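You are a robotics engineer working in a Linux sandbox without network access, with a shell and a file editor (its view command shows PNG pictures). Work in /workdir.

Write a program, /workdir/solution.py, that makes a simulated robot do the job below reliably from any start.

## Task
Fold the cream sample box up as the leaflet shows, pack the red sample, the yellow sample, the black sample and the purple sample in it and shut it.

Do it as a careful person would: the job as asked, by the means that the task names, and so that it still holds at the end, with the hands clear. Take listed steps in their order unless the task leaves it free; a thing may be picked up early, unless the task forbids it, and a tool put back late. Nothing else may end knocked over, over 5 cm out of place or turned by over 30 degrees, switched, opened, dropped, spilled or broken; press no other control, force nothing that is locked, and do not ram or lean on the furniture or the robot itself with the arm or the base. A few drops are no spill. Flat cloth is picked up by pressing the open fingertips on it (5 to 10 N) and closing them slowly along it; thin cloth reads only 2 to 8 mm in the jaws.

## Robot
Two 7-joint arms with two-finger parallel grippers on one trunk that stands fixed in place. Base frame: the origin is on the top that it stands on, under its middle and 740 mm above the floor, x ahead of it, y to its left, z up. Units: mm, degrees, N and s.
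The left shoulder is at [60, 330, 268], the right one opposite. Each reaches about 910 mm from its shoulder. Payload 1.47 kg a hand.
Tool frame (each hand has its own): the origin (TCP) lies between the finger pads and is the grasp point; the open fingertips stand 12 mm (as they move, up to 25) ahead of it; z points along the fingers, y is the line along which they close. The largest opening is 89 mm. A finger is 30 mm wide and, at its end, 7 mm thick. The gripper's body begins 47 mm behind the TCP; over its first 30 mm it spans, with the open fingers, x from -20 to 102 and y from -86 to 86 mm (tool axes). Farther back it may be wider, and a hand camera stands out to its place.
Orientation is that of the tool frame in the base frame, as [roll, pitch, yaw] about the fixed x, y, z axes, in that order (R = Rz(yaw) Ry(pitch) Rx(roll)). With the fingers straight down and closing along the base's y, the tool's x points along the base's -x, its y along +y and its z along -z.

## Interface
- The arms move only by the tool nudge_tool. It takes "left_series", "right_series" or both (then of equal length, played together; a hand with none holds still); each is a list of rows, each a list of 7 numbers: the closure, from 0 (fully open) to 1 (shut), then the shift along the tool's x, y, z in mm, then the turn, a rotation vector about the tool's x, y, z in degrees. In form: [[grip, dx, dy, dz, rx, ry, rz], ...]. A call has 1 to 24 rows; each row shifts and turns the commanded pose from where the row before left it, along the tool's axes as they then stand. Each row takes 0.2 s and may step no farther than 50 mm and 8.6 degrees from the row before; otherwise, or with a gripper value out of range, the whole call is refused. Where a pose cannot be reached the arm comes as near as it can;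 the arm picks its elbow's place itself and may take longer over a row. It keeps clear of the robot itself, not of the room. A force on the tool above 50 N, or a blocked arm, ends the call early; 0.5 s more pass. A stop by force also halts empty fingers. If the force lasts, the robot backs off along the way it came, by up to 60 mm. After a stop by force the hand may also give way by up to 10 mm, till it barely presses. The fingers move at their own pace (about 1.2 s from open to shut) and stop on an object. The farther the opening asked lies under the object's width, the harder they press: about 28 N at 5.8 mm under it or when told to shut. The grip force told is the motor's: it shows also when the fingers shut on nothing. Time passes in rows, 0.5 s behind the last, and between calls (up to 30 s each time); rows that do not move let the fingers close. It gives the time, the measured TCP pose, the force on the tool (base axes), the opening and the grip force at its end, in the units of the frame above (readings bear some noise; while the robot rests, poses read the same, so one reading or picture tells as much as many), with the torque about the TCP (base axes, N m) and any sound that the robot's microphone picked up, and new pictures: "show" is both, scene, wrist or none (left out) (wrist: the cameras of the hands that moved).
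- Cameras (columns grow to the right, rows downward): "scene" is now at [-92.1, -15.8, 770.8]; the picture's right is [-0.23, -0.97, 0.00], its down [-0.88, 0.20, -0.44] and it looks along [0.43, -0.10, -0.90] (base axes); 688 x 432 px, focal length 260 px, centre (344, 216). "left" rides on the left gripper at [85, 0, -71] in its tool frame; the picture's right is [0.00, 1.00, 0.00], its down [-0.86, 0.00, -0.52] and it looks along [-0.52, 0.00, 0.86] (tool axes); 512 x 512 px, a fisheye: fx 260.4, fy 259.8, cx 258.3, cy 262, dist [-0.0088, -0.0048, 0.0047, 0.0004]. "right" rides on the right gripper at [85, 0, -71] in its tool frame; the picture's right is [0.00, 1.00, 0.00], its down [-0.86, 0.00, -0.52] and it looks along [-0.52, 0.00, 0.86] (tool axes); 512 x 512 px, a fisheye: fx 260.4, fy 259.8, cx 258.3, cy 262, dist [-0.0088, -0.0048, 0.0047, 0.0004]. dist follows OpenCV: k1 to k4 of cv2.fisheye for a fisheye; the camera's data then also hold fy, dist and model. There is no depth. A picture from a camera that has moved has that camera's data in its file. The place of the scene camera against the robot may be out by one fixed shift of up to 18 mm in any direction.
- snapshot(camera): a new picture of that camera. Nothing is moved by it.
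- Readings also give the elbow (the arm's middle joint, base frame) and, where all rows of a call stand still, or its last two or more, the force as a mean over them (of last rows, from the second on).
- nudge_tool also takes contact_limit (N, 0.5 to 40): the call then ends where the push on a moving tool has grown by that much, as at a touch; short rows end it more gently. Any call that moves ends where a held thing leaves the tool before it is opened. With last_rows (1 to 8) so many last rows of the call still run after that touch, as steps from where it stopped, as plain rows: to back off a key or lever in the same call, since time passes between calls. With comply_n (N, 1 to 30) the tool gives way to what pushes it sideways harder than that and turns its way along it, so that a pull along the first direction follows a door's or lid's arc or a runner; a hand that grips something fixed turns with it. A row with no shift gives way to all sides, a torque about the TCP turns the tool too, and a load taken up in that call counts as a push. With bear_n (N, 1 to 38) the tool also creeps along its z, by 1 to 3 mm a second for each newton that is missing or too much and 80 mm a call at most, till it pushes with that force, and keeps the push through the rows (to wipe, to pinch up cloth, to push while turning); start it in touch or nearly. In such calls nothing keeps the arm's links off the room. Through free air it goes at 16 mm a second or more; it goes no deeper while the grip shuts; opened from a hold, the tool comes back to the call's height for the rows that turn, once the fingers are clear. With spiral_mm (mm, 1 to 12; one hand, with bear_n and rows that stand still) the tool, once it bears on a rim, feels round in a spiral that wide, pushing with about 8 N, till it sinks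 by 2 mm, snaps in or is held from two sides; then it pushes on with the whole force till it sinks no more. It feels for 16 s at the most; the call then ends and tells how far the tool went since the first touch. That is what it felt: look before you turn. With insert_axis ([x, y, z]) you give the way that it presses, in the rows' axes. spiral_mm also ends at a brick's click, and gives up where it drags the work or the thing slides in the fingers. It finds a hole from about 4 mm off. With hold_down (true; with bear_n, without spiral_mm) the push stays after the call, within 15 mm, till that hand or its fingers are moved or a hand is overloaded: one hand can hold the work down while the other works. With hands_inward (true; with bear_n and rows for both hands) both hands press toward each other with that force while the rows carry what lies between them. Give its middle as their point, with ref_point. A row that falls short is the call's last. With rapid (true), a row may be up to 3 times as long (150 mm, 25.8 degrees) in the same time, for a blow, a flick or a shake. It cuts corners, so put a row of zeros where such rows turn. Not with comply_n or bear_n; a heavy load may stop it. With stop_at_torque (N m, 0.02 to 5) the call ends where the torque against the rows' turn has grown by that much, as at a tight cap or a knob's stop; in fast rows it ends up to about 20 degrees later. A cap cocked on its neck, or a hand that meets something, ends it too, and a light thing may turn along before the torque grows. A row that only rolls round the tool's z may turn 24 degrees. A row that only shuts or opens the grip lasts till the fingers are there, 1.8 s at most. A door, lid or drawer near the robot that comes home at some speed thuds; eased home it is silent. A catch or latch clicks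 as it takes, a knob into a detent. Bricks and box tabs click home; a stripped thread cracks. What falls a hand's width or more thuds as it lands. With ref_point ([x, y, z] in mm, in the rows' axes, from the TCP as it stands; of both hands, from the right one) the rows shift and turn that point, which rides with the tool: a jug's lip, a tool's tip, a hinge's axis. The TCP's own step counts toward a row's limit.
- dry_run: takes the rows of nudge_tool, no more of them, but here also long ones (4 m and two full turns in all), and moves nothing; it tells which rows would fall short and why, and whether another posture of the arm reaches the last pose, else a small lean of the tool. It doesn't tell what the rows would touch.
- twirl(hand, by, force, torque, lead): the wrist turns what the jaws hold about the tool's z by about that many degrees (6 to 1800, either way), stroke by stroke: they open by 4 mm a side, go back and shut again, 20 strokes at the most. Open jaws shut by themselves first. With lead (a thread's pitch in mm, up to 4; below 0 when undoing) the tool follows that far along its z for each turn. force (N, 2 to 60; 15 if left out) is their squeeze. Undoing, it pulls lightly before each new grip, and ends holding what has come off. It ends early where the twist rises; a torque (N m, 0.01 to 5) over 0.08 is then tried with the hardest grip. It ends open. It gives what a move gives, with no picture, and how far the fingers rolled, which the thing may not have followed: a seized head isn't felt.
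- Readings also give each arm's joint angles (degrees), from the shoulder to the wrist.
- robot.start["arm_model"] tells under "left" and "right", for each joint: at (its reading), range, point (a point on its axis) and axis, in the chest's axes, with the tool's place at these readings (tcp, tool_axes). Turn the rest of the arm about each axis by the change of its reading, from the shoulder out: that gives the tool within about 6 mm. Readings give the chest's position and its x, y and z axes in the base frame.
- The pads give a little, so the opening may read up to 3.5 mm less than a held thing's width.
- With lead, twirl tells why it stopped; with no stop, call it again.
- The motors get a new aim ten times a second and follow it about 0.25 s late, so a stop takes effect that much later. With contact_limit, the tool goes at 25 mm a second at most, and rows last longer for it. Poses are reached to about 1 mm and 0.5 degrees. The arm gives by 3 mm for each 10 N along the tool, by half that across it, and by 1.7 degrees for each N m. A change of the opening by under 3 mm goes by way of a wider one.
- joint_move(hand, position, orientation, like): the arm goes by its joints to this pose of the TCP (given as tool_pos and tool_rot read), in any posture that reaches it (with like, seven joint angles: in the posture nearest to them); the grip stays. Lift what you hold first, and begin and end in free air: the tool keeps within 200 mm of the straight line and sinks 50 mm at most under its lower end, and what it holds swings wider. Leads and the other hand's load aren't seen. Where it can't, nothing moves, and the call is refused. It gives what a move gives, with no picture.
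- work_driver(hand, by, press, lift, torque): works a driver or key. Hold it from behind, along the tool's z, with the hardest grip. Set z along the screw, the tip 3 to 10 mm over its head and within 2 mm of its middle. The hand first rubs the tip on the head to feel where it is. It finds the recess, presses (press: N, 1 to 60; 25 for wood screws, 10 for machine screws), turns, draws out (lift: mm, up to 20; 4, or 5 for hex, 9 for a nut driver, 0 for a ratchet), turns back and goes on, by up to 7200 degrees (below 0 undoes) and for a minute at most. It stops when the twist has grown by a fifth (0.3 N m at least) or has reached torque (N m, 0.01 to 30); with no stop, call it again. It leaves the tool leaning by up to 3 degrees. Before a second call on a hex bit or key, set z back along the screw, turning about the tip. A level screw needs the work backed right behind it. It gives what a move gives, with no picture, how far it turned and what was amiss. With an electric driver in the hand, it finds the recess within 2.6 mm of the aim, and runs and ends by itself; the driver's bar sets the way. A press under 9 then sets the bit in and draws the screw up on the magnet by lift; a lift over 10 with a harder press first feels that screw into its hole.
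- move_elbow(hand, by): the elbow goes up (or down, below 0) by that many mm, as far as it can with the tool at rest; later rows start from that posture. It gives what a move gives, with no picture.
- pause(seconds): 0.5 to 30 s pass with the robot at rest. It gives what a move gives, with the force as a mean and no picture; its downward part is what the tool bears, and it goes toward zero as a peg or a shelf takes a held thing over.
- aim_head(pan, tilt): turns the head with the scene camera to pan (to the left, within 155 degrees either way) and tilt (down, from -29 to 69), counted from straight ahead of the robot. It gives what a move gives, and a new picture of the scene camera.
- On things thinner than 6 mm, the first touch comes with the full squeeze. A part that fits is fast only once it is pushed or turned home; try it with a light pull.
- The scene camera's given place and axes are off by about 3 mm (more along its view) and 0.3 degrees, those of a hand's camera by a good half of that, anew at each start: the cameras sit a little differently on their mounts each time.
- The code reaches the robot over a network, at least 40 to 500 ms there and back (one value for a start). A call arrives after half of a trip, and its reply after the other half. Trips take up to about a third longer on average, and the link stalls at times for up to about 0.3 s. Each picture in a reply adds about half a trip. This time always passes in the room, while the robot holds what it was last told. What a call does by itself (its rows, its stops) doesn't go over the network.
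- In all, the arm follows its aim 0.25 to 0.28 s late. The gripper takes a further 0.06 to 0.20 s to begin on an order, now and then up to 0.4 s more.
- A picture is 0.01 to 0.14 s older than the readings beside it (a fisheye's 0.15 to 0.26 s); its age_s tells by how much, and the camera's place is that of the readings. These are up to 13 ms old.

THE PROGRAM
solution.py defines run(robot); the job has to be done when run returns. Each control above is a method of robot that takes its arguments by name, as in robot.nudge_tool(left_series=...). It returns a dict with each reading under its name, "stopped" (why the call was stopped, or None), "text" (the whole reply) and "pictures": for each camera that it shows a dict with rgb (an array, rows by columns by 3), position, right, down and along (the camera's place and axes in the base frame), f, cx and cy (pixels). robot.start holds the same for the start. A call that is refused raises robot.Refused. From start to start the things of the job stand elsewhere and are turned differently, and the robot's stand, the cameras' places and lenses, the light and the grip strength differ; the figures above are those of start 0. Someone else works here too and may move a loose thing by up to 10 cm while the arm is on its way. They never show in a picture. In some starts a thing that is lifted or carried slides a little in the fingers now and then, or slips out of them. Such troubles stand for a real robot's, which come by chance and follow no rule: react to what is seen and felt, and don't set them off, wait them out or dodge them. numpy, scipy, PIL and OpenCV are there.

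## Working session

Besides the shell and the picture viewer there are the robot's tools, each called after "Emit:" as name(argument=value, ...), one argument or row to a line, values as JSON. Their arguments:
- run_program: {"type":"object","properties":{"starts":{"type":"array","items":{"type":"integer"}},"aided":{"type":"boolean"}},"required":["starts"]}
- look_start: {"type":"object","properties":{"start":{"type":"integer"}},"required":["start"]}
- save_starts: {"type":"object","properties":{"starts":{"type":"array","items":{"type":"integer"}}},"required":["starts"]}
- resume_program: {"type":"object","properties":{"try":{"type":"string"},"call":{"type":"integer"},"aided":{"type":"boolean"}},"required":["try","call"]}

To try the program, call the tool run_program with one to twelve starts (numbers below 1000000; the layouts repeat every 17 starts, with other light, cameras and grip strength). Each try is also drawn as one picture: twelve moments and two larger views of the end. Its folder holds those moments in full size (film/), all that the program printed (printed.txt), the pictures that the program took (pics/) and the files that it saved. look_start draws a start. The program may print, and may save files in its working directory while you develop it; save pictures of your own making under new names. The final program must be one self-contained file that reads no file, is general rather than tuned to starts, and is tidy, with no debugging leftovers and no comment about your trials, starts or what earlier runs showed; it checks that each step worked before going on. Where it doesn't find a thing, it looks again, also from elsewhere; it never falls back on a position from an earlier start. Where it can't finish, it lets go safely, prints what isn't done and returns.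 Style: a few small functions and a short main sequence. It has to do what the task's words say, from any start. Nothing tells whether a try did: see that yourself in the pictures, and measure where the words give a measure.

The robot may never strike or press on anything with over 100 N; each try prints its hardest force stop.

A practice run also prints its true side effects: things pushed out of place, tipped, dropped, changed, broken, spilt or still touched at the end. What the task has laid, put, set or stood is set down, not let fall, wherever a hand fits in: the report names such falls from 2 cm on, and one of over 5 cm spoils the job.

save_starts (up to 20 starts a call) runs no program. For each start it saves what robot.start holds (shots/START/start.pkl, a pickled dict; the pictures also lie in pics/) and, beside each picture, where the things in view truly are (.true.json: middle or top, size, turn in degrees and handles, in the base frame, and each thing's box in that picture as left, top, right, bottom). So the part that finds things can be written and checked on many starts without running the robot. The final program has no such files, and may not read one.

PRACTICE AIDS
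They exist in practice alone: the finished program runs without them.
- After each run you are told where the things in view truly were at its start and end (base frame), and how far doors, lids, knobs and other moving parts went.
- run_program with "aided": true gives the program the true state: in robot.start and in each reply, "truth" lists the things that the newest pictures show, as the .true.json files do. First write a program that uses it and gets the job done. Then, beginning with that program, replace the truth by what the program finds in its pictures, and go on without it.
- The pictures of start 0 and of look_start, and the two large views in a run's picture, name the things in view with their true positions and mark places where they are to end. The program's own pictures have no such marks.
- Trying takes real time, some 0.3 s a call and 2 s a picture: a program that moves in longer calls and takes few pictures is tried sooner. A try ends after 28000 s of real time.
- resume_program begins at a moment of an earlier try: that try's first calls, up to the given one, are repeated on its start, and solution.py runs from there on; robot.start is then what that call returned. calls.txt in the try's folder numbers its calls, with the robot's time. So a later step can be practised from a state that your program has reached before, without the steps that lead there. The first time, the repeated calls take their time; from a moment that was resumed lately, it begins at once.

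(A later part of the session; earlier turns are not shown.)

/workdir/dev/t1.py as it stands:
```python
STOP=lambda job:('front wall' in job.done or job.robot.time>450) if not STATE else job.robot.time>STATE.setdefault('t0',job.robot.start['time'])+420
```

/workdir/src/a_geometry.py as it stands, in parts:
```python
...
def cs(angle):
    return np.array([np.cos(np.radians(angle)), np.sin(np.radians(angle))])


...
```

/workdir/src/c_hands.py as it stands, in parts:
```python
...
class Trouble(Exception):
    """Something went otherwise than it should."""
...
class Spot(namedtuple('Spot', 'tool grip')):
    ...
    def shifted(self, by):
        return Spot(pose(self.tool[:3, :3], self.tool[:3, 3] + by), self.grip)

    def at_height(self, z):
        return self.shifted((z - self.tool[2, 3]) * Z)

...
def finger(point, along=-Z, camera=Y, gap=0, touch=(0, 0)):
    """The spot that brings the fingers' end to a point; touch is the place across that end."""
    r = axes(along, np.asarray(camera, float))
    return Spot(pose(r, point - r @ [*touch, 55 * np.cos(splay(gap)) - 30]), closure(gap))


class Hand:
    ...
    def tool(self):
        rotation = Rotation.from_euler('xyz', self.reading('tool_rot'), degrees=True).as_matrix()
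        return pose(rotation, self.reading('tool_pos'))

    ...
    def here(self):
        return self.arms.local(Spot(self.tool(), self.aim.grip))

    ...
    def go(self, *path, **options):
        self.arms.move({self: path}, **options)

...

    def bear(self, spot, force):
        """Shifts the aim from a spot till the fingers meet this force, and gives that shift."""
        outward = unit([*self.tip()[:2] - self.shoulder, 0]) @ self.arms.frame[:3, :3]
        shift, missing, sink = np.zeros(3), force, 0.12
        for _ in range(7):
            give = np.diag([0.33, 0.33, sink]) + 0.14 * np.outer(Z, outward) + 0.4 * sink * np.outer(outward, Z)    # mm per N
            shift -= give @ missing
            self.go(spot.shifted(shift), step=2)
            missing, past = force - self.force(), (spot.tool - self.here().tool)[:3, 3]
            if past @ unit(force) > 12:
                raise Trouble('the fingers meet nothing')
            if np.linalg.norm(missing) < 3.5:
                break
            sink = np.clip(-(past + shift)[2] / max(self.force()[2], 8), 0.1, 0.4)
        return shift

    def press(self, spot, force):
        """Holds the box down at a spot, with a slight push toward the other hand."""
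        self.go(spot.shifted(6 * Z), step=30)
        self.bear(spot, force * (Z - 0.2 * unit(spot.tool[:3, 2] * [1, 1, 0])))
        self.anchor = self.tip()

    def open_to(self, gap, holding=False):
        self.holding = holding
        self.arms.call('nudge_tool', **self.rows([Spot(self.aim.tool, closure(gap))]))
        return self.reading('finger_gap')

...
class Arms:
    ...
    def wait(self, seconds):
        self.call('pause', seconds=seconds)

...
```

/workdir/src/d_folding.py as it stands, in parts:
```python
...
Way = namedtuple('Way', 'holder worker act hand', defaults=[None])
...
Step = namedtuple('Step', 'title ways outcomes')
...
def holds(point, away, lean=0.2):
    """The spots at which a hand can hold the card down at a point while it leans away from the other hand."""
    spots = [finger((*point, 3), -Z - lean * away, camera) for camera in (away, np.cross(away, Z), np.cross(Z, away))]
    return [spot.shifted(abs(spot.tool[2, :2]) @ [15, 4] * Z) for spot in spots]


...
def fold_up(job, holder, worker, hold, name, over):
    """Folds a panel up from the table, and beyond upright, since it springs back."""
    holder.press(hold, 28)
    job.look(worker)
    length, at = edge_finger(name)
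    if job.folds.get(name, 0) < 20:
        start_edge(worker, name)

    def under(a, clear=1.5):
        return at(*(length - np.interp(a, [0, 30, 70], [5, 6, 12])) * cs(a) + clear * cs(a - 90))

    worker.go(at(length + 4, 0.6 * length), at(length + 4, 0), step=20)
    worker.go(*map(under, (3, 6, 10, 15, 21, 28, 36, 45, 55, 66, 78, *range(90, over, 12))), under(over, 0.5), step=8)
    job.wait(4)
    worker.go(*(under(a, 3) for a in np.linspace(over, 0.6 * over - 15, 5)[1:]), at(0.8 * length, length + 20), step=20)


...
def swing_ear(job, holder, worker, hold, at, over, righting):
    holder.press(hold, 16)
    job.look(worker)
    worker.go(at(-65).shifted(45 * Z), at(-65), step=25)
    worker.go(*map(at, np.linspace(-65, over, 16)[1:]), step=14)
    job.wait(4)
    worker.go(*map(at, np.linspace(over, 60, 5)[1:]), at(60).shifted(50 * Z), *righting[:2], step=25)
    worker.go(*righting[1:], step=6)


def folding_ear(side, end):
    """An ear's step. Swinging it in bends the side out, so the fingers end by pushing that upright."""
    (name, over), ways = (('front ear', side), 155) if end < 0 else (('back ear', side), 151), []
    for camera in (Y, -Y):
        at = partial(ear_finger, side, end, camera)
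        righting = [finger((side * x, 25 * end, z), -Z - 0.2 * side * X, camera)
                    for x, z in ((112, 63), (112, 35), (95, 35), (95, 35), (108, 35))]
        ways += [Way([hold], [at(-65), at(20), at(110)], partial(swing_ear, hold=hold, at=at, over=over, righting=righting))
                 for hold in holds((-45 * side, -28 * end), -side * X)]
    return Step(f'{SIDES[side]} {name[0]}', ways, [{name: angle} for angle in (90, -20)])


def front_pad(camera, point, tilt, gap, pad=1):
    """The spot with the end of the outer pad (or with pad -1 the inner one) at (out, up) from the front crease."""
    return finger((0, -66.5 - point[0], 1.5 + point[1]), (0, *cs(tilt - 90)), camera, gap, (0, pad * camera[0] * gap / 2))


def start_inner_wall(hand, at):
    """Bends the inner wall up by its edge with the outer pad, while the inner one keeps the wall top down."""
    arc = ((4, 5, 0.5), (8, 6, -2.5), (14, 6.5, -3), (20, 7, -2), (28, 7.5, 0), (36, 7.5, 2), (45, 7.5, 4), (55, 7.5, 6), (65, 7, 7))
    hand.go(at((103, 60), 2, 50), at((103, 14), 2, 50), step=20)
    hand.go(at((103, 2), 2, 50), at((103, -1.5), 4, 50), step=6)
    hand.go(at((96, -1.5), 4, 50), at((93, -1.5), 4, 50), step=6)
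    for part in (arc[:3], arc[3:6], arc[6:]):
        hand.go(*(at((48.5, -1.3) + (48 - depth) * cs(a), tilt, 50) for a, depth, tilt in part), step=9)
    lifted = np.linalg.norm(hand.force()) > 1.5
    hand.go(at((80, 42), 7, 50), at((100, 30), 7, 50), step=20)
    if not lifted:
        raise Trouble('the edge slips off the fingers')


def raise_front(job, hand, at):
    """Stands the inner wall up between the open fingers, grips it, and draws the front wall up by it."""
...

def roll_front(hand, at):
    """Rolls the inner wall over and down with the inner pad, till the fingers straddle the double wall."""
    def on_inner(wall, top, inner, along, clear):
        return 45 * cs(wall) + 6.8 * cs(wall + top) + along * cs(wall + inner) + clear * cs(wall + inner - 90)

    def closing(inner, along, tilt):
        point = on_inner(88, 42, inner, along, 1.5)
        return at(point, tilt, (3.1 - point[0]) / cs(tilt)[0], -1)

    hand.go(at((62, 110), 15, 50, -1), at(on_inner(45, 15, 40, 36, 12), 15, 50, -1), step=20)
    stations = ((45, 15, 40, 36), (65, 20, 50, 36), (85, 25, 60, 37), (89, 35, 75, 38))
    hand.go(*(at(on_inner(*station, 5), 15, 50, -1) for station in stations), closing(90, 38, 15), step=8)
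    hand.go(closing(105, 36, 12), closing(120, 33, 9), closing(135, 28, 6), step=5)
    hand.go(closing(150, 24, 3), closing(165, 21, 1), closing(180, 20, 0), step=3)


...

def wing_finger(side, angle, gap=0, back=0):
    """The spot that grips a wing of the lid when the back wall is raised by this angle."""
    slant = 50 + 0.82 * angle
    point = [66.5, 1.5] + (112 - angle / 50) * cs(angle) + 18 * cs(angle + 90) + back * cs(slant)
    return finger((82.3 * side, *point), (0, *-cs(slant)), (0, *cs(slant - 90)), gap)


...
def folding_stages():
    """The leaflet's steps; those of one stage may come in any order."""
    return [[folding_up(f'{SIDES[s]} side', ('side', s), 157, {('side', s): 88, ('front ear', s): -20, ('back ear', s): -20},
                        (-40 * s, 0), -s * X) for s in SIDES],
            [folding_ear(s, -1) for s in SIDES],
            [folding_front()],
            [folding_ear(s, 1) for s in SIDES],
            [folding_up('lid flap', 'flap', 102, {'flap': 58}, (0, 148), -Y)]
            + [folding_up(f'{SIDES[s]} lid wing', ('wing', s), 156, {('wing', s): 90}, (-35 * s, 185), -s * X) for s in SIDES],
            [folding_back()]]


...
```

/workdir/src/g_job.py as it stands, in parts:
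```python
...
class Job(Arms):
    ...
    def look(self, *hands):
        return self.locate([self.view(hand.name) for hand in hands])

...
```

```bash
cd /workdir; python3 - <<'E'
import sys;sys.path.insert(0,'dev');from ed import *
sub(C,"    def bear(self",'''    def insist(self, spot):
        """Goes on beyond a spot by as much as the arm has given way there."""
        self.go(spot.shifted((spot.tool - self.here().tool)[:3, 3]), step=3)

    def bear(self''')
sub(D,'''    job.wait(4)
    worker.go(*(under(a, 3)''','''    job.wait(1)
    worker.insist(under(over, 0.5))
    job.wait(3.5)
    worker.go(*(under(a, 3)''',
"('side', s), 157,","('side', s), 156,","('wing', s), 156,","('wing', s), 155,","'flap', 102,","'flap', 101,",
'''    worker.go(*righting[1:], step=6)
''','''    worker.go(*righting[1:3], step=6)
    worker.go(righting[1], step=10)
''',"((112, 63), (112, 35), (95, 35), (95, 35), (108, 35))","((112, 63), (112, 35), (92, 35))")
cut(D,"def front_pad(","def start_inner_wall",'''def front_pad(camera, x, point, tilt, gap, pad=1):
    """The spot with the end of the outer pad (or with pad -1 the inner one) at (out, up) from the front crease."""
    return finger((x, -66.5 - point[0], 1.5 + point[1]), (0, *cs(tilt - 90)), camera, gap, (0, pad * camera[0] * gap / 2))


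''')
cut(D,"def roll_front(","def wing_finger",'''def roll_front(hand, at, bend):
    """Rolls the inner wall, now bent by this angle, over and down with the inner pad, and nips the double wall."""
    def on_inner(wall, top, inner, along, clear):
        return 45 * cs(wall) + 6.8 * cs(wall + top) + along * cs(wall + inner) + clear * cs(wall + inner - 90)

    def closing(inner, along, tilt):
        point = on_inner(88, 42, inner, along, 1.5)
        return at(point, tilt, (3.1 - point[0]) / cs(tilt)[0], -1)

    stations = [(45, 15, bend, 36, 12), (45, 15, bend, 36, 5), (65, 20, bend + 10, 36, 5), (85, 25, bend + 20, 37, 5)]
    hand.go(at((62, 110), 15, 50, -1), at(on_inner(*stations[0]), 15, 50, -1), step=20)
    hand.go(*(at(on_inner(*station), 15, 50, -1) for station in stations), step=8)
    hand.go(*(closing(*station) for station in ((78, 38, 15), (90, 38, 15), (105, 36, 12), (120, 33, 9), (135, 28, 6))
              if station[0] > bend + 20), step=6)
    hand.go(*(at((3.1, up), tilt, gap) for up, tilt, gap in ((29, 3, 21), (23, 0, 18), (13, 0, 15), (3.5, 0, 13))), step=4)


def latch_front(job, presser, pincher, top):
    """Presses the double wall down while the other hand nips it, till the tabs click into their slots."""
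    presser.go(presser.here().at_height(95), top.shifted(14 * Z), step=30)
    for loose, firm in ((9, 5.5), (9, 3), (11, 7)):
        pincher.open_to(loose)
        presser.press(top, 30)
        if not job.clicked:
            pincher.open_to(firm)
            presser.go(presser.here().shifted(2 * Z), step=0.6)
        if job.clicked:
            return
    raise Trouble('the tabs have not clicked home')


def fold_front(job, holder, worker, hold, top, camera, x):
    holder.press(hold, 28)
    job.look(worker)
    job.clicked = False
    if not job.folds.get('front wall'):
        start_inner_wall(worker, partial(front_pad, camera, 0))
        raise_front(job, worker, partial(front_pad, camera, 0))
    try:
        roll_front(worker, partial(front_pad, camera, x), max(40, job.folds.get('wall top', 0) + job.folds.get('inner wall', 0)))
        latch_front(job, holder, worker, top)
    finally:
        holder.go(holder.here().shifted(30 * Z), step=10)
        worker.open_to(80)


def folding_front():
    ways = []
    for camera, side in ((X, 1), (X, -1), (-X, 1), (-X, -1)):
        for outlook in (Y, -side * X):
            hold = next(spot for spot in holds((0, 44), Y, 0.45) if spot.tool[:3, 0] @ outlook > 0.5)
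            top = next(spot for spot in holds((-68 * side, -60), -side * X, 0.45)
                       if spot.tool[:3, 0] @ outlook > 0.5).shifted(48 * Z)
            ways.append(Way([hold, top], [front_pad(camera, 0, (103, 0), 4, 50), front_pad(camera, 60 * side, (3, 8), 0, 13)],
                            partial(fold_front, hold=hold, top=top, camera=camera, x=60 * side)))
    outcomes = ((89, 87, 93), (50, 30, 72), (50, 8, 71), (47, 5, 27), (0, 3, 20), (0, 0, 0))
    return Step('front wall', ways, [dict(zip(('front wall', 'wall top', 'inner wall'), angles)) for angles in outcomes])


''')
E
echo 'STOP=lambda job:job.robot.time>1250' > dev/t1.py; dev/mk
```

```text
67164 solution.py
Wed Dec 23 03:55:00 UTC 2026
```

Emit:
run_program(
  starts=[0,1,3,4,5,10,12,14],
  aided=true,
)

```text
start 0: the program ran to its end; ended at 783 s after 485 calls; force stops 1, the hardest at 50 N; side effects: none; picture: runs/083_start0/film.png
truly, at the start (base frame, mm): cream sample box middle [185.0, -178.0, 2.0], turned -161.0 degrees; red sample middle [190.0, 189.0, 18.0], turned -34.0 degrees; cream sample box inside top [185.0, -179.0, 3.0], turned -161.0 degrees; yellow sample middle [253.0, 147.0, 18.0], turned -34.0 degrees; black sample middle [232.0, 252.0, 18.0], turned -34.0 degrees; purple sample middle [295.0, 210.0, 18.0], turned -34.0 degrees; cream sample box left front ear middle [259.0, -56.0, 2.0], turned to -0.0 degrees (shut 90.0, open 0.0); cream sample box left side middle [288.0, -143.0, 2.0], turned to 0.0 degrees (shut 90.0, open 0.0); sample board middle [242.0, 200.0, 4.0], turned -34.0 degrees; cream sample box left back ear middle [316.0, -227.0, 2.0], turned to 0.0 degrees (shut 90.0, open 0.0)
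truly, at the end (base frame, mm): cream sample box inside top [357.0, -133.0, 3.0], turned 4.0 degrees; cream sample box wall top middle [362.0, -198.0, 47.0], turned to 81.9 degrees (shut 90.0, open 0.0); cream sample box front wall middle [362.0, -201.0, 24.0], turned to 89.4 degrees (shut 90.0, open 0.0); cream sample box inner wall middle [361.0, -194.0, 25.0], turned to 97.1 degrees (shut 90.0, open 0.0); cream sample box lid flap middle [361.0, -189.0, 23.0], turned to 84.7 degrees (shut 90.0, open 0.0); cream sample box lid middle [357.0, -127.0, 44.0], turned to 95.0 degrees (shut 90.0, open 0.0); cream sample box right side middle [444.0, -129.0, 24.0], turned to 89.8 degrees (shut 90.0, open 0.0); cream sample box right lid wing middle [438.0, -124.0, 27.0], turned to 91.7 degrees (shut 90.0, open 0.0); cream sample box left side middle [272.0, -140.0, 24.0], turned to 91.6 degrees (shut 90.0, open 0.0); sample board middle [238.0, 195.0, 4.0], turned -33.0 degrees; cream sample box back wall middle [353.0, -67.0, 24.0], turned to 87.4 degrees (shut 90.0, open 0.0)
truly, parts that move: cream sample box left front ear turns from 90 (shut) to 0 (open) degrees: -0 at the start, -70.5 to 155.8 on the way, 89.6 at the end; cream sample box left side turns from 90 (shut) to 0 (open) degrees: 0 at the start, 0 to 158.3 on the way, 91.6 at the end; cream sample box left back ear turns from 90 (shut) to 0 (open) degrees: 0 at the start, -70.5 to 162.6 on the way, 90.4 at the end; cream sample box left lid wing turns from 90 (shut) to 0 (open) degrees: 0 at the start, 0 to 156.6 on the way, 89.6 at the end; cream sample box lid flap turns from 90 (shut) to 0 (open) degrees: 0 at the start, 0 to 105.7 on the way, 84.7 at the end; cream sample box lid turns from 90 (shut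) to 0 (open) degrees: -0 at the start, -5.9 to 95 on the way, 95 at the end; cream sample box back wall turns from 90 (shut) to 0 (open) degrees: -0 at the start, -0.5 to 90.7 on the way, 87.4 at the end; cream sample box front wall turns from 90 (shut) to 0 (open) degrees: -0 at the start, -0.2 to 90.7 on the way, 89.4 at the end
t=782.9 real=1711 Lfe=90 Lw=90 Rbe=90 Rfe=90 Rs=90 f=85 fw=89 iw=97 l=95 wt=82

start 1: the program ran to its end; ended at 902 s after 575 calls; force stops 0; side effects: none; picture: runs/083_start1/film.png
truly, at the start (base frame, mm): cream sample box middle [193.0, -150.0, 2.0], turned 78.0 degrees; red sample middle [210.0, 216.0, 18.0], turned -148.0 degrees; cream sample box inside top [191.0, -150.0, 3.0], turned 78.0 degrees; yellow sample middle [145.0, 175.0, 18.0], turned -148.0 degrees; black sample middle [250.0, 151.0, 18.0], turned -148.0 degrees; purple sample middle [186.0, 111.0, 18.0], turned -148.0 degrees; cream sample box inner wall middle [330.0, -180.0, 2.0], turned to 0.0 degrees (shut 90.0, open 0.0); cream sample box wall top middle [305.0, -175.0, 2.0], turned to -0.0 degrees (shut 90.0, open 0.0); cream sample box right front ear middle [306.0, -63.0, 2.0], turned to -0.0 degrees (shut 90.0, open 0.0); cream sample box front wall middle [280.0, -169.0, 2.0], turned to -0.0 degrees (shut 90.0, open 0.0); cream sample box left front ear middle [259.0, -276.0, 2.0], turned to -0.0 degrees (shut 90.0, open 0.0); cream sample box right side middle [216.0, -43.0, 2.0], turned to 0.0 degrees (shut 90.0, open 0.0); sample board middle [198.0, 163.0, 4.0], turned -148.0 degrees; cream sample box left side middle [169.0, -257.0, 2.0], turned to 0.0 degrees (shut 90.0, open 0.0); cream sample box right back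 ear middle [130.0, -25.0, 2.0], turned to 0.0 degrees (shut 90.0, open 0.0); cream sample box back wall middle [106.0, -131.0, 2.0], turned to -0.0 degrees (shut 90.0, open 0.0)
truly, at the end (base frame, mm): cream sample box middle [316.0, -55.0, 2.0], turned -92.0 degrees; red sample middle [210.0, 216.0, 18.0], turned -148.0 degrees; cream sample box inside top [318.0, -55.0, 3.0], turned -92.0 degrees; yellow sample middle [145.0, 175.0, 18.0], turned -148.0 degrees; black sample middle [250.0, 151.0, 18.0], turned -148.0 degrees; purple sample middle [186.0, 111.0, 18.0], turned -148.0 degrees; cream sample box right back ear middle [396.0, -159.0, 25.0], turned to -37.3 degrees (shut 90.0, open 0.0); cream sample box right lid wing middle [488.0, -160.0, 0.0], turned to 0.1 degrees (shut 90.0, open 0.0); cream sample box right side middle [313.0, -140.0, 24.0], turned to 91.8 degrees (shut 90.0, open 0.0); cream sample box left back ear middle [403.0, 43.0, 25.0], turned to -37.1 degrees (shut 90.0, open 0.0); cream sample box lid middle [489.0, -61.0, 0.0], turned to -1.1 degrees (shut 90.0, open 0.0); cream sample box back wall middle [405.0, -58.0, 2.0], turned to -0.5 degrees (shut 90.0, open 0.0); cream sample box right front ear middle [251.0, -110.0, 23.0], turned to 89.3 degrees (shut 90.0, open 0.0); cream sample box lid flap middle [569.0, -64.0, -2.0], turned to -0.0 degrees (shut 90.0, open 0.0); cream sample box left lid wing middle [496.0, 37.0, 0.0], turned to 0.0 degrees (shut 90.0, open 0.0); cream sample box left side middle [319.0, 31.0, 24.0], turned to 91.8 degrees (shut 90.0, open 0.0)
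truly, parts that move: cream sample box inner wall turns from 90 (shut) to 0 (open) degrees: 0 at the start, 0 to 140.4 on the way, 80.6 at the end; cream sample box wall top turns from 90 (shut) to 0 (open) degrees: -0 at the start, -1.8 to 71.3 on the way, 38.7 at the end; cream sample box right front ear turns from 90 (shut) to 0 (open) degrees: -0 at the start, -71.9 to 158.7 on the way, 89.3 at the end; cream sample box front wall turns from 90 (shut) to 0 (open) degrees: -0 at the start, -0.5 to 90.7 on the way, 52.5 at the end; cream sample box left front ear turns from 90 (shut) to 0 (open) degrees: -0 at the start, -71.7 to 158.6 on the way, 89.3 at the end; cream sample box right side turns from 90 (shut) to 0 (open) degrees: 0 at the start, 0 to 158.7 on the way, 91.8 at the end; cream sample box left side turns from 90 (shut) to 0 (open) degrees: 0 at the start, 0 to 158.7 on the way, 91.8 at the end; cream sample box right back ear turns from 90 (shut) to 0 (open) degrees: 0 at the start, -71.8 to 0.2 on the way, -37.3 at the end
t=902.2 real=1913 Lbe=-37 Ls=92 Rbe=-37 Rfe=89 Rs=92

start 3: the program ran to its end; ended at 994 s after 520 calls; force stops 1, the hardest at 57 N; side effects: none; picture: runs/083_start3/film.png
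truly, at the start (base frame, mm): cream sample box middle [315.0, -196.0, 2.0], turned 89.0 degrees; red sample middle [304.0, 192.0, 18.0], turned -168.0 degrees; cream sample box inside top [313.0, -195.0, 3.0], turned 89.0 degrees; yellow sample middle [229.0, 175.0, 18.0], turned -168.0 degrees; black sample middle [320.0, 117.0, 18.0], turned -168.0 degrees; purple sample middle [246.0, 101.0, 18.0], turned -168.0 degrees; cream sample box front wall middle [404.0, -197.0, 2.0], turned to -0.0 degrees (shut 90.0, open 0.0); cream sample box wall top middle [430.0, -198.0, 2.0], turned to -0.0 degrees (shut 90.0, open 0.0); cream sample box inner wall middle [455.0, -198.0, 2.0], turned to -0.0 degrees (shut 90.0, open 0.0); cream sample box left front ear middle [405.0, -306.0, 2.0], turned to -0.0 degrees (shut 90.0, open 0.0); cream sample box right front ear middle [408.0, -88.0, 2.0], turned to -0.0 degrees (shut 90.0, open 0.0); cream sample box left side middle [313.0, -305.0, 2.0], turned to 0.0 degrees (shut 90.0, open 0.0); sample board middle [275.0, 146.0, 4.0], turned -168.0 degrees; cream sample box right side middle [317.0, -86.0, 2.0], turned to 0.0 degrees (shut 90.0, open 0.0); cream sample box back wall middle [226.0, -194.0, 2.0], turned to -0.0 degrees (shut 90.0, open 0.0); cream sample box left back ear middle [224.0, -303.0, 2.0], turned to 0.0 degrees (shut 90.0, open 0.0)
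truly, at the end (base frame, mm): cream sample box middle [377.0, -83.0, 2.0], turned -95.0 degrees; red sample middle [304.0, 192.0, 18.0], turned -168.0 degrees; cream sample box inside top [378.0, -84.0, 3.0], turned -95.0 degrees; yellow sample middle [229.0, 175.0, 18.0], turned -168.0 degrees; black sample middle [320.0, 117.0, 18.0], turned -168.0 degrees; purple sample middle [246.0, 101.0, 18.0], turned -168.0 degrees; cream sample box right back ear middle [452.0, -191.0, 25.0], turned to -37.1 degrees (shut 90.0, open 0.0); cream sample box right side middle [370.0, -169.0, 24.0], turned to 92.0 degrees (shut 90.0, open 0.0); cream sample box right lid wing middle [544.0, -196.0, -1.0], turned to 0.0 degrees (shut 90.0, open 0.0); cream sample box right front ear middle [309.0, -135.0, 23.0], turned to 88.7 degrees (shut 90.0, open 0.0); cream sample box back wall middle [466.0, -91.0, 1.0], turned to -0.7 degrees (shut 90.0, open 0.0); cream sample box inner wall middle [300.0, -77.0, 55.0], turned to 72.3 degrees (shut 90.0, open 0.0); cream sample box lid middle [549.0, -97.0, -1.0], turned to -1.4 degrees (shut 90.0, open 0.0); sample board middle [275.0, 146.0, 4.0], turned -168.0 degrees; cream sample box wall top middle [282.0, -76.0, 41.0], turned to 23.8 degrees (shut 90.0, open 0.0); cream sample box front wall middle [297.0, -77.0, 20.0], turned to 52.3 degrees (shut 90.0, open 0.0)
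truly, parts that move: cream sample box front wall turns from 90 (shut) to 0 (open) degrees: -0 at the start, -0.3 to 90.7 on the way, 52.3 at the end; cream sample box wall top turns from 90 (shut) to 0 (open) degrees: -0 at the start, -1.9 to 71.6 on the way, 23.8 at the end; cream sample box inner wall turns from 90 (shut) to 0 (open) degrees: -0 at the start, -0 to 126.3 on the way, 72.3 at the end; cream sample box left front ear turns from 90 (shut) to 0 (open) degrees: -0 at the start, -72.4 to 155.8 on the way, 88.7 at the end; cream sample box right front ear turns from 90 (shut) to 0 (open) degrees: -0 at the start, -71 to 158.5 on the way, 88.7 at the end; cream sample box left side turns from 90 (shut) to 0 (open) degrees: 0 at the start, 0 to 158.8 on the way, 92 at the end; cream sample box right side turns from 90 (shut) to 0 (open) degrees: 0 at the start, 0 to 158.4 on the way, 92 at the end; cream sample box back wall turns from 90 (shut) to 0 (open) degrees: -0 at the start, -1 to 1.4 on the way, -0.7 at the end
t=993.4 real=1981 Rbe=-37 Rfe=89 Rs=92 fw=52 iw=72 wt=24

start 4: the program ran to its end; ended at 986 s after 553 calls; force stops 3, the hardest at 59 N; side effects: none; picture: runs/083_start4/film.png
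truly, at the start (base frame, mm): cream sample box middle [273.0, -27.0, 2.0], turned 79.0 degrees; red sample middle [479.0, 189.0, 18.0], turned 60.0 degrees; cream sample box inside top [271.0, -27.0, 3.0], turned 79.0 degrees; yellow sample middle [518.0, 254.0, 18.0], turned 60.0 degrees; black sample middle [414.0, 227.0, 18.0], turned 60.0 degrees; purple sample middle [452.0, 293.0, 18.0], turned 60.0 degrees; cream sample box inner wall middle [411.0, -55.0, 2.0], turned to -0.0 degrees (shut 90.0, open 0.0); cream sample box right front ear middle [384.0, 62.0, 2.0], turned to -0.0 degrees (shut 90.0, open 0.0); cream sample box wall top middle [386.0, -50.0, 2.0], turned to -0.0 degrees (shut 90.0, open 0.0); cream sample box front wall middle [360.0, -44.0, 2.0], turned to -0.0 degrees (shut 90.0, open 0.0); cream sample box right side middle [294.0, 80.0, 2.0], turned to 0.0 degrees (shut 90.0, open 0.0); cream sample box left front ear middle [341.0, -152.0, 2.0], turned to -0.0 degrees (shut 90.0, open 0.0); sample board middle [466.0, 241.0, 4.0], turned 60.0 degrees; cream sample box left side middle [251.0, -134.0, 2.0], turned to 0.0 degrees (shut 90.0, open 0.0); cream sample box right back ear middle [207.0, 97.0, 2.0], turned to 0.0 degrees (shut 90.0, open 0.0); cream sample box back wall middle [185.0, -10.0, 2.0], turned to -0.0 degrees (shut 90.0, open 0.0)
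truly, at the end (base frame, mm): cream sample box middle [284.0, 107.0, 2.0], turned -113.0 degrees; red sample middle [324.0, 130.0, 13.0], turned 166.0 degrees; cream sample box inside top [286.0, 107.0, 3.0], turned -113.0 degrees; yellow sample middle [295.0, 64.0, 13.0], turned -31.0 degrees; black sample middle [411.0, 226.0, 18.0], turned 61.0 degrees; purple sample middle [448.0, 292.0, 18.0], turned 61.0 degrees; cream sample box left lid wing middle [448.0, 126.0, 82.0], turned to 91.0 degrees (shut 90.0, open 0.0); sample board middle [463.0, 240.0, 4.0], turned 61.0 degrees; cream sample box left side middle [318.0, 186.0, 24.0], turned to 91.3 degrees (shut 90.0, open 0.0); cream sample box lid flap middle [466.0, 29.0, 122.0], turned to 59.8 degrees (shut 90.0, open 0.0); cream sample box left back ear middle [364.0, 139.0, 23.0], turned to 94.2 degrees (shut 90.0, open 0.0); cream sample box lid middle [423.0, 48.0, 67.0], turned to -1.2 degrees (shut 90.0, open 0.0); cream sample box right lid wing middle [383.0, -25.0, 82.0], turned to 89.6 degrees (shut 90.0, open 0.0); cream sample box back wall middle [362.0, 74.0, 16.0], turned to 38.3 degrees (shut 90.0, open 0.0); cream sample box wall top middle [226.0, 132.0, 47.0], turned to 80.2 degrees (shut 90.0, open 0.0); folded blue work t-shirt middle [690.0, 532.0, 29.0], turned 46.0 degrees
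truly, parts that move: cream sample box inner wall turns from 90 (shut) to 0 (open) degrees: -0 at the start, -0.2 to 114.8 on the way, 98.7 at the end; cream sample box right front ear turns from 90 (shut) to 0 (open) degrees: -0 at the start, -65.6 to 156.3 on the way, 89.6 at the end; cream sample box wall top turns from 90 (shut) to 0 (open) degrees: -0 at the start, -0 to 98.5 on the way, 80.2 at the end; cream sample box front wall turns from 90 (shut) to 0 (open) degrees: -0 at the start, -0.1 to 90 on the way, 89.5 at the end; cream sample box right side turns from 90 (shut) to 0 (open) degrees: 0 at the start, 0 to 156.7 on the way, 91.6 at the end; cream sample box left front ear turns from 90 (shut) to 0 (open) degrees: -0 at the start, -65 to 157.2 on the way, 89.6 at the end; cream sample box left side turns from 90 (shut) to 0 (open) degrees: 0 at the start, 0 to 156.5 on the way, 91.3 at the end; cream sample box right back ear turns from 90 (shut) to 0 (open) degrees: 0 at the start, -65.6 to 162.6 on the way, 94.1 at the end
t=985.6 real=1945 Lbe=94 Lfe=90 Ls=91 Lw=91 Rw=90 bw=38 f=60 wt=80

start 5: the program ran to its end; ended at 527 s after 338 calls; force stops 4, the hardest at 57 N; side effects: none; picture: runs/083_start5/film.png
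truly, at the start (base frame, mm): cream sample box middle [167.0, 125.0, 2.0], turned -76.0 degrees; red sample middle [239.0, -159.0, 18.0], turned 165.0 degrees; cream sample box inside top [168.0, 125.0, 3.0], turned -76.0 degrees; yellow sample middle [166.0, -140.0, 18.0], turned 165.0 degrees; black sample middle [220.0, -232.0, 18.0], turned 165.0 degrees; purple sample middle [146.0, -213.0, 18.0], turned 165.0 degrees; folded blue work t-shirt middle [189.0, -564.0, 29.0], turned -89.0 degrees; folded blue work t-shirt middle [206.0, -559.0, 9.0], turned -91.0 degrees; cream sample box right lid wing middle [361.0, 71.0, 2.0], turned to 0.0 degrees (shut 90.0, open 0.0); cream sample box lid flap middle [412.0, 186.0, 2.0], turned to 0.0 degrees (shut 90.0, open 0.0); cream sample box right back ear middle [279.0, 41.0, 2.0], turned to 0.0 degrees (shut 90.0, open 0.0); cream sample box lid middle [335.0, 167.0, 2.0], turned to -0.0 degrees (shut 90.0, open 0.0); cream sample box back wall middle [253.0, 146.0, 2.0], turned to -0.0 degrees (shut 90.0, open 0.0); cream sample box right side middle [193.0, 19.0, 2.0], turned to 0.0 degrees (shut 90.0, open 0.0); cream sample box left lid wing middle [314.0, 263.0, 2.0], turned to 0.0 degrees (shut 90.0, open 0.0)
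truly, at the end (base frame, mm): cream sample box middle [377.0, 27.0, 2.0], turned -114.0 degrees; red sample middle [239.0, -159.0, 18.0], turned 165.0 degrees; cream sample box inside top [378.0, 27.0, 3.0], turned -114.0 degrees; yellow sample middle [166.0, -140.0, 18.0], turned 165.0 degrees; black sample middle [220.0, -232.0, 18.0], turned 165.0 degrees; purple sample middle [146.0, -213.0, 18.0], turned 165.0 degrees; sample box leaflet middle [502.0, 481.0, 133.0], turned -92.0 degrees; blue work t-shirt middle [592.0, -532.0, 48.0], its own corners (two of the hem, then the upper outer ends) [[498.0, -540.0, 8.0], [603.0, -513.0, 6.0], [512.0, -662.0, 16.0], [523.0, -472.0, 5.0]], the middle of its top edge [703.0, -565.0, 8.0], 12% lying open; cream sample box left side middle [411.0, 106.0, 24.0], turned to 92.0 degrees (shut 90.0, open 0.0); cream sample box right lid wing middle [498.0, -134.0, 2.0], turned to 0.0 degrees (shut 90.0, open 0.0); cream sample box right back ear middle [412.0, -99.0, 24.0], turned to -38.3 degrees (shut 90.0, open 0.0); cream sample box left back ear middle [494.0, 86.0, 24.0], turned to -37.4 degrees (shut 90.0, open 0.0); cream sample box left front ear middle [341.0, 105.0, 23.0], turned to 89.2 degrees (shut 90.0, open 0.0); white laundry tub middle [600.0, -555.0, 45.0], turned -90.0 degrees; cream sample box inner wall middle [305.0, 59.0, 57.0], turned to 72.5 degrees (shut 90.0, open 0.0); cream sample box wall top middle [289.0, 66.0, 40.0], turned to 18.4 degrees (shut 90.0, open 0.0)
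truly, parts that move: cream sample box right lid wing turns from 90 (shut) to 0 (open) degrees: 0 at the start, 0 to 0 on the way, 0 at the end; cream sample box lid flap turns from 90 (shut) to 0 (open) degrees: 0 at the start, 0 to 0 on the way, 0 at the end; cream sample box right back ear turns from 90 (shut) to 0 (open) degrees: 0 at the start, -72.6 to 0.1 on the way, -38.3 at the end; cream sample box lid turns from 90 (shut) to 0 (open) degrees: -0 at the start, -0.2 to -0 on the way, -0 at the end; cream sample box back wall turns from 90 (shut) to 0 (open) degrees: -0 at the start, -0.6 to 1.3 on the way, -0 at the end; cream sample box right side turns from 90 (shut) to 0 (open) degrees: 0 at the start, 0 to 158.9 on the way, 92 at the end; cream sample box left lid wing turns from 90 (shut) to 0 (open) degrees: 0 at the start, 0 to 0.1 on the way, 0.1 at the end; cream sample box left back ear turns from 90 (shut) to 0 (open) degrees: 0 at the start, -71.5 to 0.2 on the way, -37.4 at the end
t=526.9 real=1133 Lbe=-37 Lfe=89 Ls=92 Rbe=-38 iw=72 wt=18

start 10: the program ran to its end; ended at 794 s after 466 calls; force stops 1, the hardest at 53 N; side effects: none; picture: runs/083_start10/film.png
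truly, at the start (base frame, mm): cream sample box middle [273.0, -157.0, 2.0], turned 95.0 degrees; red sample middle [185.0, 116.0, 18.0], turned -53.0 degrees; cream sample box inside top [271.0, -158.0, 3.0], turned 95.0 degrees; yellow sample middle [231.0, 55.0, 18.0], turned -53.0 degrees; black sample middle [245.0, 162.0, 18.0], turned -53.0 degrees; purple sample middle [291.0, 101.0, 18.0], turned -53.0 degrees; sample board middle [238.0, 109.0, 4.0], turned -53.0 degrees; cream sample box front wall middle [362.0, -150.0, 2.0], turned to -0.0 degrees (shut 90.0, open 0.0); cream sample box wall top middle [387.0, -148.0, 2.0], turned to -0.0 degrees (shut 90.0, open 0.0); cream sample box inner wall middle [413.0, -145.0, 2.0], turned to 0.0 degrees (shut 90.0, open 0.0); cream sample box right front ear middle [355.0, -41.0, 2.0], turned to -0.0 degrees (shut 90.0, open 0.0); cream sample box left front ear middle [374.0, -258.0, 2.0], turned to -0.0 degrees (shut 90.0, open 0.0); cream sample box right side middle [263.0, -49.0, 2.0], turned to 0.0 degrees (shut 90.0, open 0.0); cream sample box left side middle [282.0, -266.0, 2.0], turned to 0.0 degrees (shut 90.0, open 0.0); cream sample box back wall middle [184.0, -165.0, 2.0], turned to -0.0 degrees (shut 90.0, open 0.0); cream sample box right back ear middle [175.0, -56.0, 2.0], turned to 0.0 degrees (shut 90.0, open 0.0)
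truly, at the end (base frame, mm): cream sample box middle [369.0, -137.0, 2.0], turned 172.0 degrees; red sample middle [185.0, 116.0, 18.0], turned -53.0 degrees; cream sample box inside top [369.0, -139.0, 3.0], turned 172.0 degrees; yellow sample middle [231.0, 55.0, 18.0], turned -53.0 degrees; black sample middle [245.0, 162.0, 18.0], turned -53.0 degrees; purple sample middle [291.0, 101.0, 18.0], turned -53.0 degrees; cream sample box left back ear middle [457.0, -234.0, 24.0], turned to -37.7 degrees (shut 90.0, open 0.0); cream sample box left lid wing middle [441.0, -326.0, 2.0], turned to 0.3 degrees (shut 90.0, open 0.0); cream sample box lid middle [344.0, -309.0, 2.0], turned to 0.0 degrees (shut 90.0, open 0.0); cream sample box left side middle [454.0, -150.0, 24.0], turned to 91.9 degrees (shut 90.0, open 0.0); cream sample box lid flap middle [333.0, -387.0, 2.0], turned to 0.1 degrees (shut 90.0, open 0.0); cream sample box back wall middle [356.0, -226.0, 2.0], turned to 0.0 degrees (shut 90.0, open 0.0); cream sample box right back ear middle [257.0, -205.0, 24.0], turned to -38.3 degrees (shut 90.0, open 0.0); cream sample box right lid wing middle [246.0, -297.0, 2.0], turned to 0.2 degrees (shut 90.0, open 0.0); cream sample box inner wall middle [380.0, -63.0, 53.0], turned to 77.4 degrees (shut 90.0, open 0.0); cream sample box left front ear middle [435.0, -83.0, 23.0], turned to 89.3 degrees (shut 90.0, open 0.0)
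truly, parts that move: cream sample box front wall turns from 90 (shut) to 0 (open) degrees: -0 at the start, -0.2 to 90.7 on the way, 52.4 at the end; cream sample box wall top turns from 90 (shut) to 0 (open) degrees: -0 at the start, -0 to 71.3 on the way, 24.6 at the end; cream sample box inner wall turns from 90 (shut) to 0 (open) degrees: 0 at the start, 0 to 132.6 on the way, 77.4 at the end; cream sample box right front ear turns from 90 (shut) to 0 (open) degrees: -0 at the start, -73.2 to 158.8 on the way, 89.4 at the end; cream sample box left front ear turns from 90 (shut) to 0 (open) degrees: -0 at the start, -71.9 to 156.8 on the way, 89.3 at the end; cream sample box right side turns from 90 (shut) to 0 (open) degrees: 0 at the start, 0 to 159.1 on the way, 91.9 at the end; cream sample box left side turns from 90 (shut) to 0 (open) degrees: 0 at the start, 0 to 158.7 on the way, 91.9 at the end; cream sample box back wall turns from 90 (shut) to 0 (open) degrees: -0 at the start, -1.4 to 1.4 on the way, 0 at the end
t=793.7 real=1772 Lbe=-38 Lfe=89 Ls=92 Rbe=-38 iw=77

start 12: the program ran to its end; ended at 917 s after 486 calls; force stops 0; side effects: none; picture: runs/083_start12/film.png
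truly, at the start (base frame, mm): cream sample box middle [272.0, -72.0, 2.0], turned 62.0 degrees; red sample middle [214.0, 209.0, 18.0], turned 22.0 degrees; cream sample box inside top [271.0, -71.0, 3.0], turned 62.0 degrees; yellow sample middle [285.0, 237.0, 18.0], turned 22.0 degrees; black sample middle [186.0, 279.0, 18.0], turned 22.0 degrees; purple sample middle [257.0, 307.0, 18.0], turned 22.0 degrees; cream sample box right front ear middle [404.0, -19.0, 2.0], turned to -0.0 degrees (shut 90.0, open 0.0); cream sample box right side middle [323.0, 24.0, 2.0], turned to 0.0 degrees (shut 90.0, open 0.0); cream sample box inner wall middle [397.0, -138.0, 2.0], turned to -0.0 degrees (shut 90.0, open 0.0); cream sample box wall top middle [374.0, -126.0, 2.0], turned to -0.0 degrees (shut 90.0, open 0.0); cream sample box front wall middle [351.0, -114.0, 2.0], turned to -0.0 degrees (shut 90.0, open 0.0); cream sample box right back ear middle [245.0, 66.0, 2.0], turned to 0.0 degrees (shut 90.0, open 0.0); cream sample box left front ear middle [302.0, -211.0, 2.0], turned to -0.0 degrees (shut 90.0, open 0.0); cream sample box back wall middle [193.0, -30.0, 2.0], turned to -0.0 degrees (shut 90.0, open 0.0); cream sample box left side middle [221.0, -169.0, 2.0], turned to 0.0 degrees (shut 90.0, open 0.0); cream sample box right lid wing middle [163.0, 98.0, 2.0], turned to 0.0 degrees (shut 90.0, open 0.0)
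truly, at the end (base frame, mm): cream sample box middle [323.0, -50.0, 2.0], turned 4.0 degrees; cream sample box wall top middle [327.0, -114.0, 47.0], turned to 81.2 degrees (shut 90.0, open 0.0); cream sample box lid flap middle [326.0, -105.0, 40.0], turned to 90.4 degrees (shut 90.0, open 0.0); cream sample box front wall middle [327.0, -117.0, 24.0], turned to 89.4 degrees (shut 90.0, open 0.0); sample board middle [244.0, 257.0, 4.0], turned 24.0 degrees; cream sample box inner wall middle [326.0, -110.0, 25.0], turned to 97.8 degrees (shut 90.0, open 0.0); cream sample box right lid wing middle [403.0, -42.0, 36.0], turned to 93.2 degrees (shut 90.0, open 0.0); cream sample box right side middle [409.0, -45.0, 24.0], turned to 90.0 degrees (shut 90.0, open 0.0); cream sample box lid middle [322.0, -42.0, 53.0], turned to 87.6 degrees (shut 90.0, open 0.0)
truly, parts that move: cream sample box right front ear turns from 90 (shut) to 0 (open) degrees: -0 at the start, -70.1 to 156.7 on the way, 89.6 at the end; cream sample box right side turns from 90 (shut) to 0 (open) degrees: 0 at the start, 0 to 158.1 on the way, 90 at the end; cream sample box inner wall turns from 90 (shut) to 0 (open) degrees: -0 at the start, -0 to 128 on the way, 97.8 at the end; cream sample box wall top turns from 90 (shut) to 0 (open) degrees: -0 at the start, -0 to 83.3 on the way, 81.2 at the end; cream sample box front wall turns from 90 (shut) to 0 (open) degrees: -0 at the start, -0.2 to 90.7 on the way, 89.4 at the end; cream sample box right back ear turns from 90 (shut) to 0 (open) degrees: 0 at the start, -70 to 164.6 on the way, 90.5 at the end; cream sample box left front ear turns from 90 (shut) to 0 (open) degrees: -0 at the start, -68.1 to 157.8 on the way, 89.6 at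 the end; cream sample box back wall turns from 90 (shut) to 0 (open) degrees: -0 at the start, -0.6 to 90.8 on the way, 86.8 at the end
t=916.5 real=1902 Lfe=90 Rfe=90 Rs=90 Rw=93 f=90 fw=89 iw=98 l=88 wt=81

start 14: the program ran to its end; ended at 491 s after 295 calls; force stops 0; side effects: none; picture: runs/083_start14/film.png
truly, at the start (base frame, mm): cream sample box middle [264.0, -173.0, 2.0], turned 168.0 degrees; red sample middle [188.0, 255.0, 18.0], turned -61.0 degrees; cream sample box inside top [264.0, -174.0, 3.0], turned 168.0 degrees; yellow sample middle [225.0, 189.0, 18.0], turned -61.0 degrees; black sample middle [255.0, 292.0, 18.0], turned -61.0 degrees; purple sample middle [292.0, 226.0, 18.0], turned -61.0 degrees; cream sample box left front ear middle [391.0, -106.0, 2.0], turned to -0.0 degrees (shut 90.0, open 0.0); cream sample box inner wall middle [294.0, -35.0, 2.0], turned to 0.0 degrees (shut 90.0, open 0.0); cream sample box wall top middle [289.0, -60.0, 2.0], turned to -0.0 degrees (shut 90.0, open 0.0); cream sample box front wall middle [283.0, -85.0, 2.0], turned to -0.0 degrees (shut 90.0, open 0.0); cream sample box left side middle [371.0, -196.0, 2.0], turned to 0.0 degrees (shut 90.0, open 0.0); sample board middle [240.0, 240.0, 4.0], turned -61.0 degrees; cream sample box right front ear middle [177.0, -60.0, 2.0], turned to -0.0 degrees (shut 90.0, open 0.0); cream sample box left back ear middle [352.0, -282.0, 2.0], turned to 0.0 degrees (shut 90.0, open 0.0); folded blue work t-shirt middle [161.0, 614.0, 29.0], turned 91.0 degrees; folded blue work t-shirt middle [144.0, 609.0, 9.0], turned 89.0 degrees
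truly, at the end (base frame, mm): cream sample box middle [295.0, -11.0, 2.0], turned -161.0 degrees; red sample middle [205.0, 247.0, 18.0], turned -65.0 degrees; cream sample box inside top [295.0, -13.0, 3.0], turned -161.0 degrees; yellow sample middle [232.0, 185.0, 18.0], turned -67.0 degrees; black sample middle [269.0, 279.0, 18.0], turned -63.0 degrees; purple sample middle [305.0, 208.0, 18.0], turned -67.0 degrees; cream sample box lid flap middle [378.0, -250.0, 2.0], turned to -0.0 degrees (shut 90.0, open 0.0); cream sample box left lid wing middle [446.0, -145.0, 2.0], turned to 0.0 degrees (shut 90.0, open 0.0); cream sample box lid middle [352.0, -175.0, 2.0], turned to -0.1 degrees (shut 90.0, open 0.0); sample board middle [256.0, 230.0, 4.0], turned -68.0 degrees; cream sample box right lid wing middle [260.0, -210.0, 2.0], turned to 0.0 degrees (shut 90.0, open 0.0); cream sample box left back ear middle [418.0, -56.0, 24.0], turned to -37.7 degrees (shut 90.0, open 0.0); cream sample box left front ear middle [328.0, 67.0, 23.0], turned to 90.2 degrees (shut 90.0, open 0.0); cream sample box back wall middle [324.0, -95.0, 2.0], turned to 0.1 degrees (shut 90.0, open 0.0); cream sample box right back ear middle [227.0, -123.0, 24.0], turned to -36.5 degrees (shut 90.0, open 0.0); cream sample box inner wall middle [249.0, 122.0, 2.0], turned to -0.1 degrees (shut 90.0, open 0.0)
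truly, parts that move: cream sample box left front ear turns from 90 (shut) to 0 (open) degrees: -0 at the start, -71.3 to 155.8 on the way, 90.2 at the end; cream sample box inner wall turns from 90 (shut) to 0 (open) degrees: 0 at the start, -0.2 to 0 on the way, -0.1 at the end; cream sample box wall top turns from 90 (shut) to 0 (open) degrees: -0 at the start, -0 to 0.4 on the way, 0.4 at the end; cream sample box front wall turns from 90 (shut) to 0 (open) degrees: -0 at the start, -0.1 to 0.1 on the way, 0.1 at the end; cream sample box left side turns from 90 (shut) to 0 (open) degrees: 0 at the start, 0 to 158.5 on the way, 91.8 at the end; cream sample box right front ear turns from 90 (shut) to 0 (open) degrees: -0 at the start, -68.9 to 155.5 on the way, 90 at the end; cream sample box left back ear turns from 90 (shut) to 0 (open) degrees: 0 at the start, -71.3 to 0.2 on the way, -37.7 at the end; cream sample box left lid wing turns from 90 (shut) to 0 (open) degrees: 0 at the start, 0 to 0 on the way, 0 at the end
t=491.2 real=1071 Lbe=-38 Lfe=90 Rbe=-36
```

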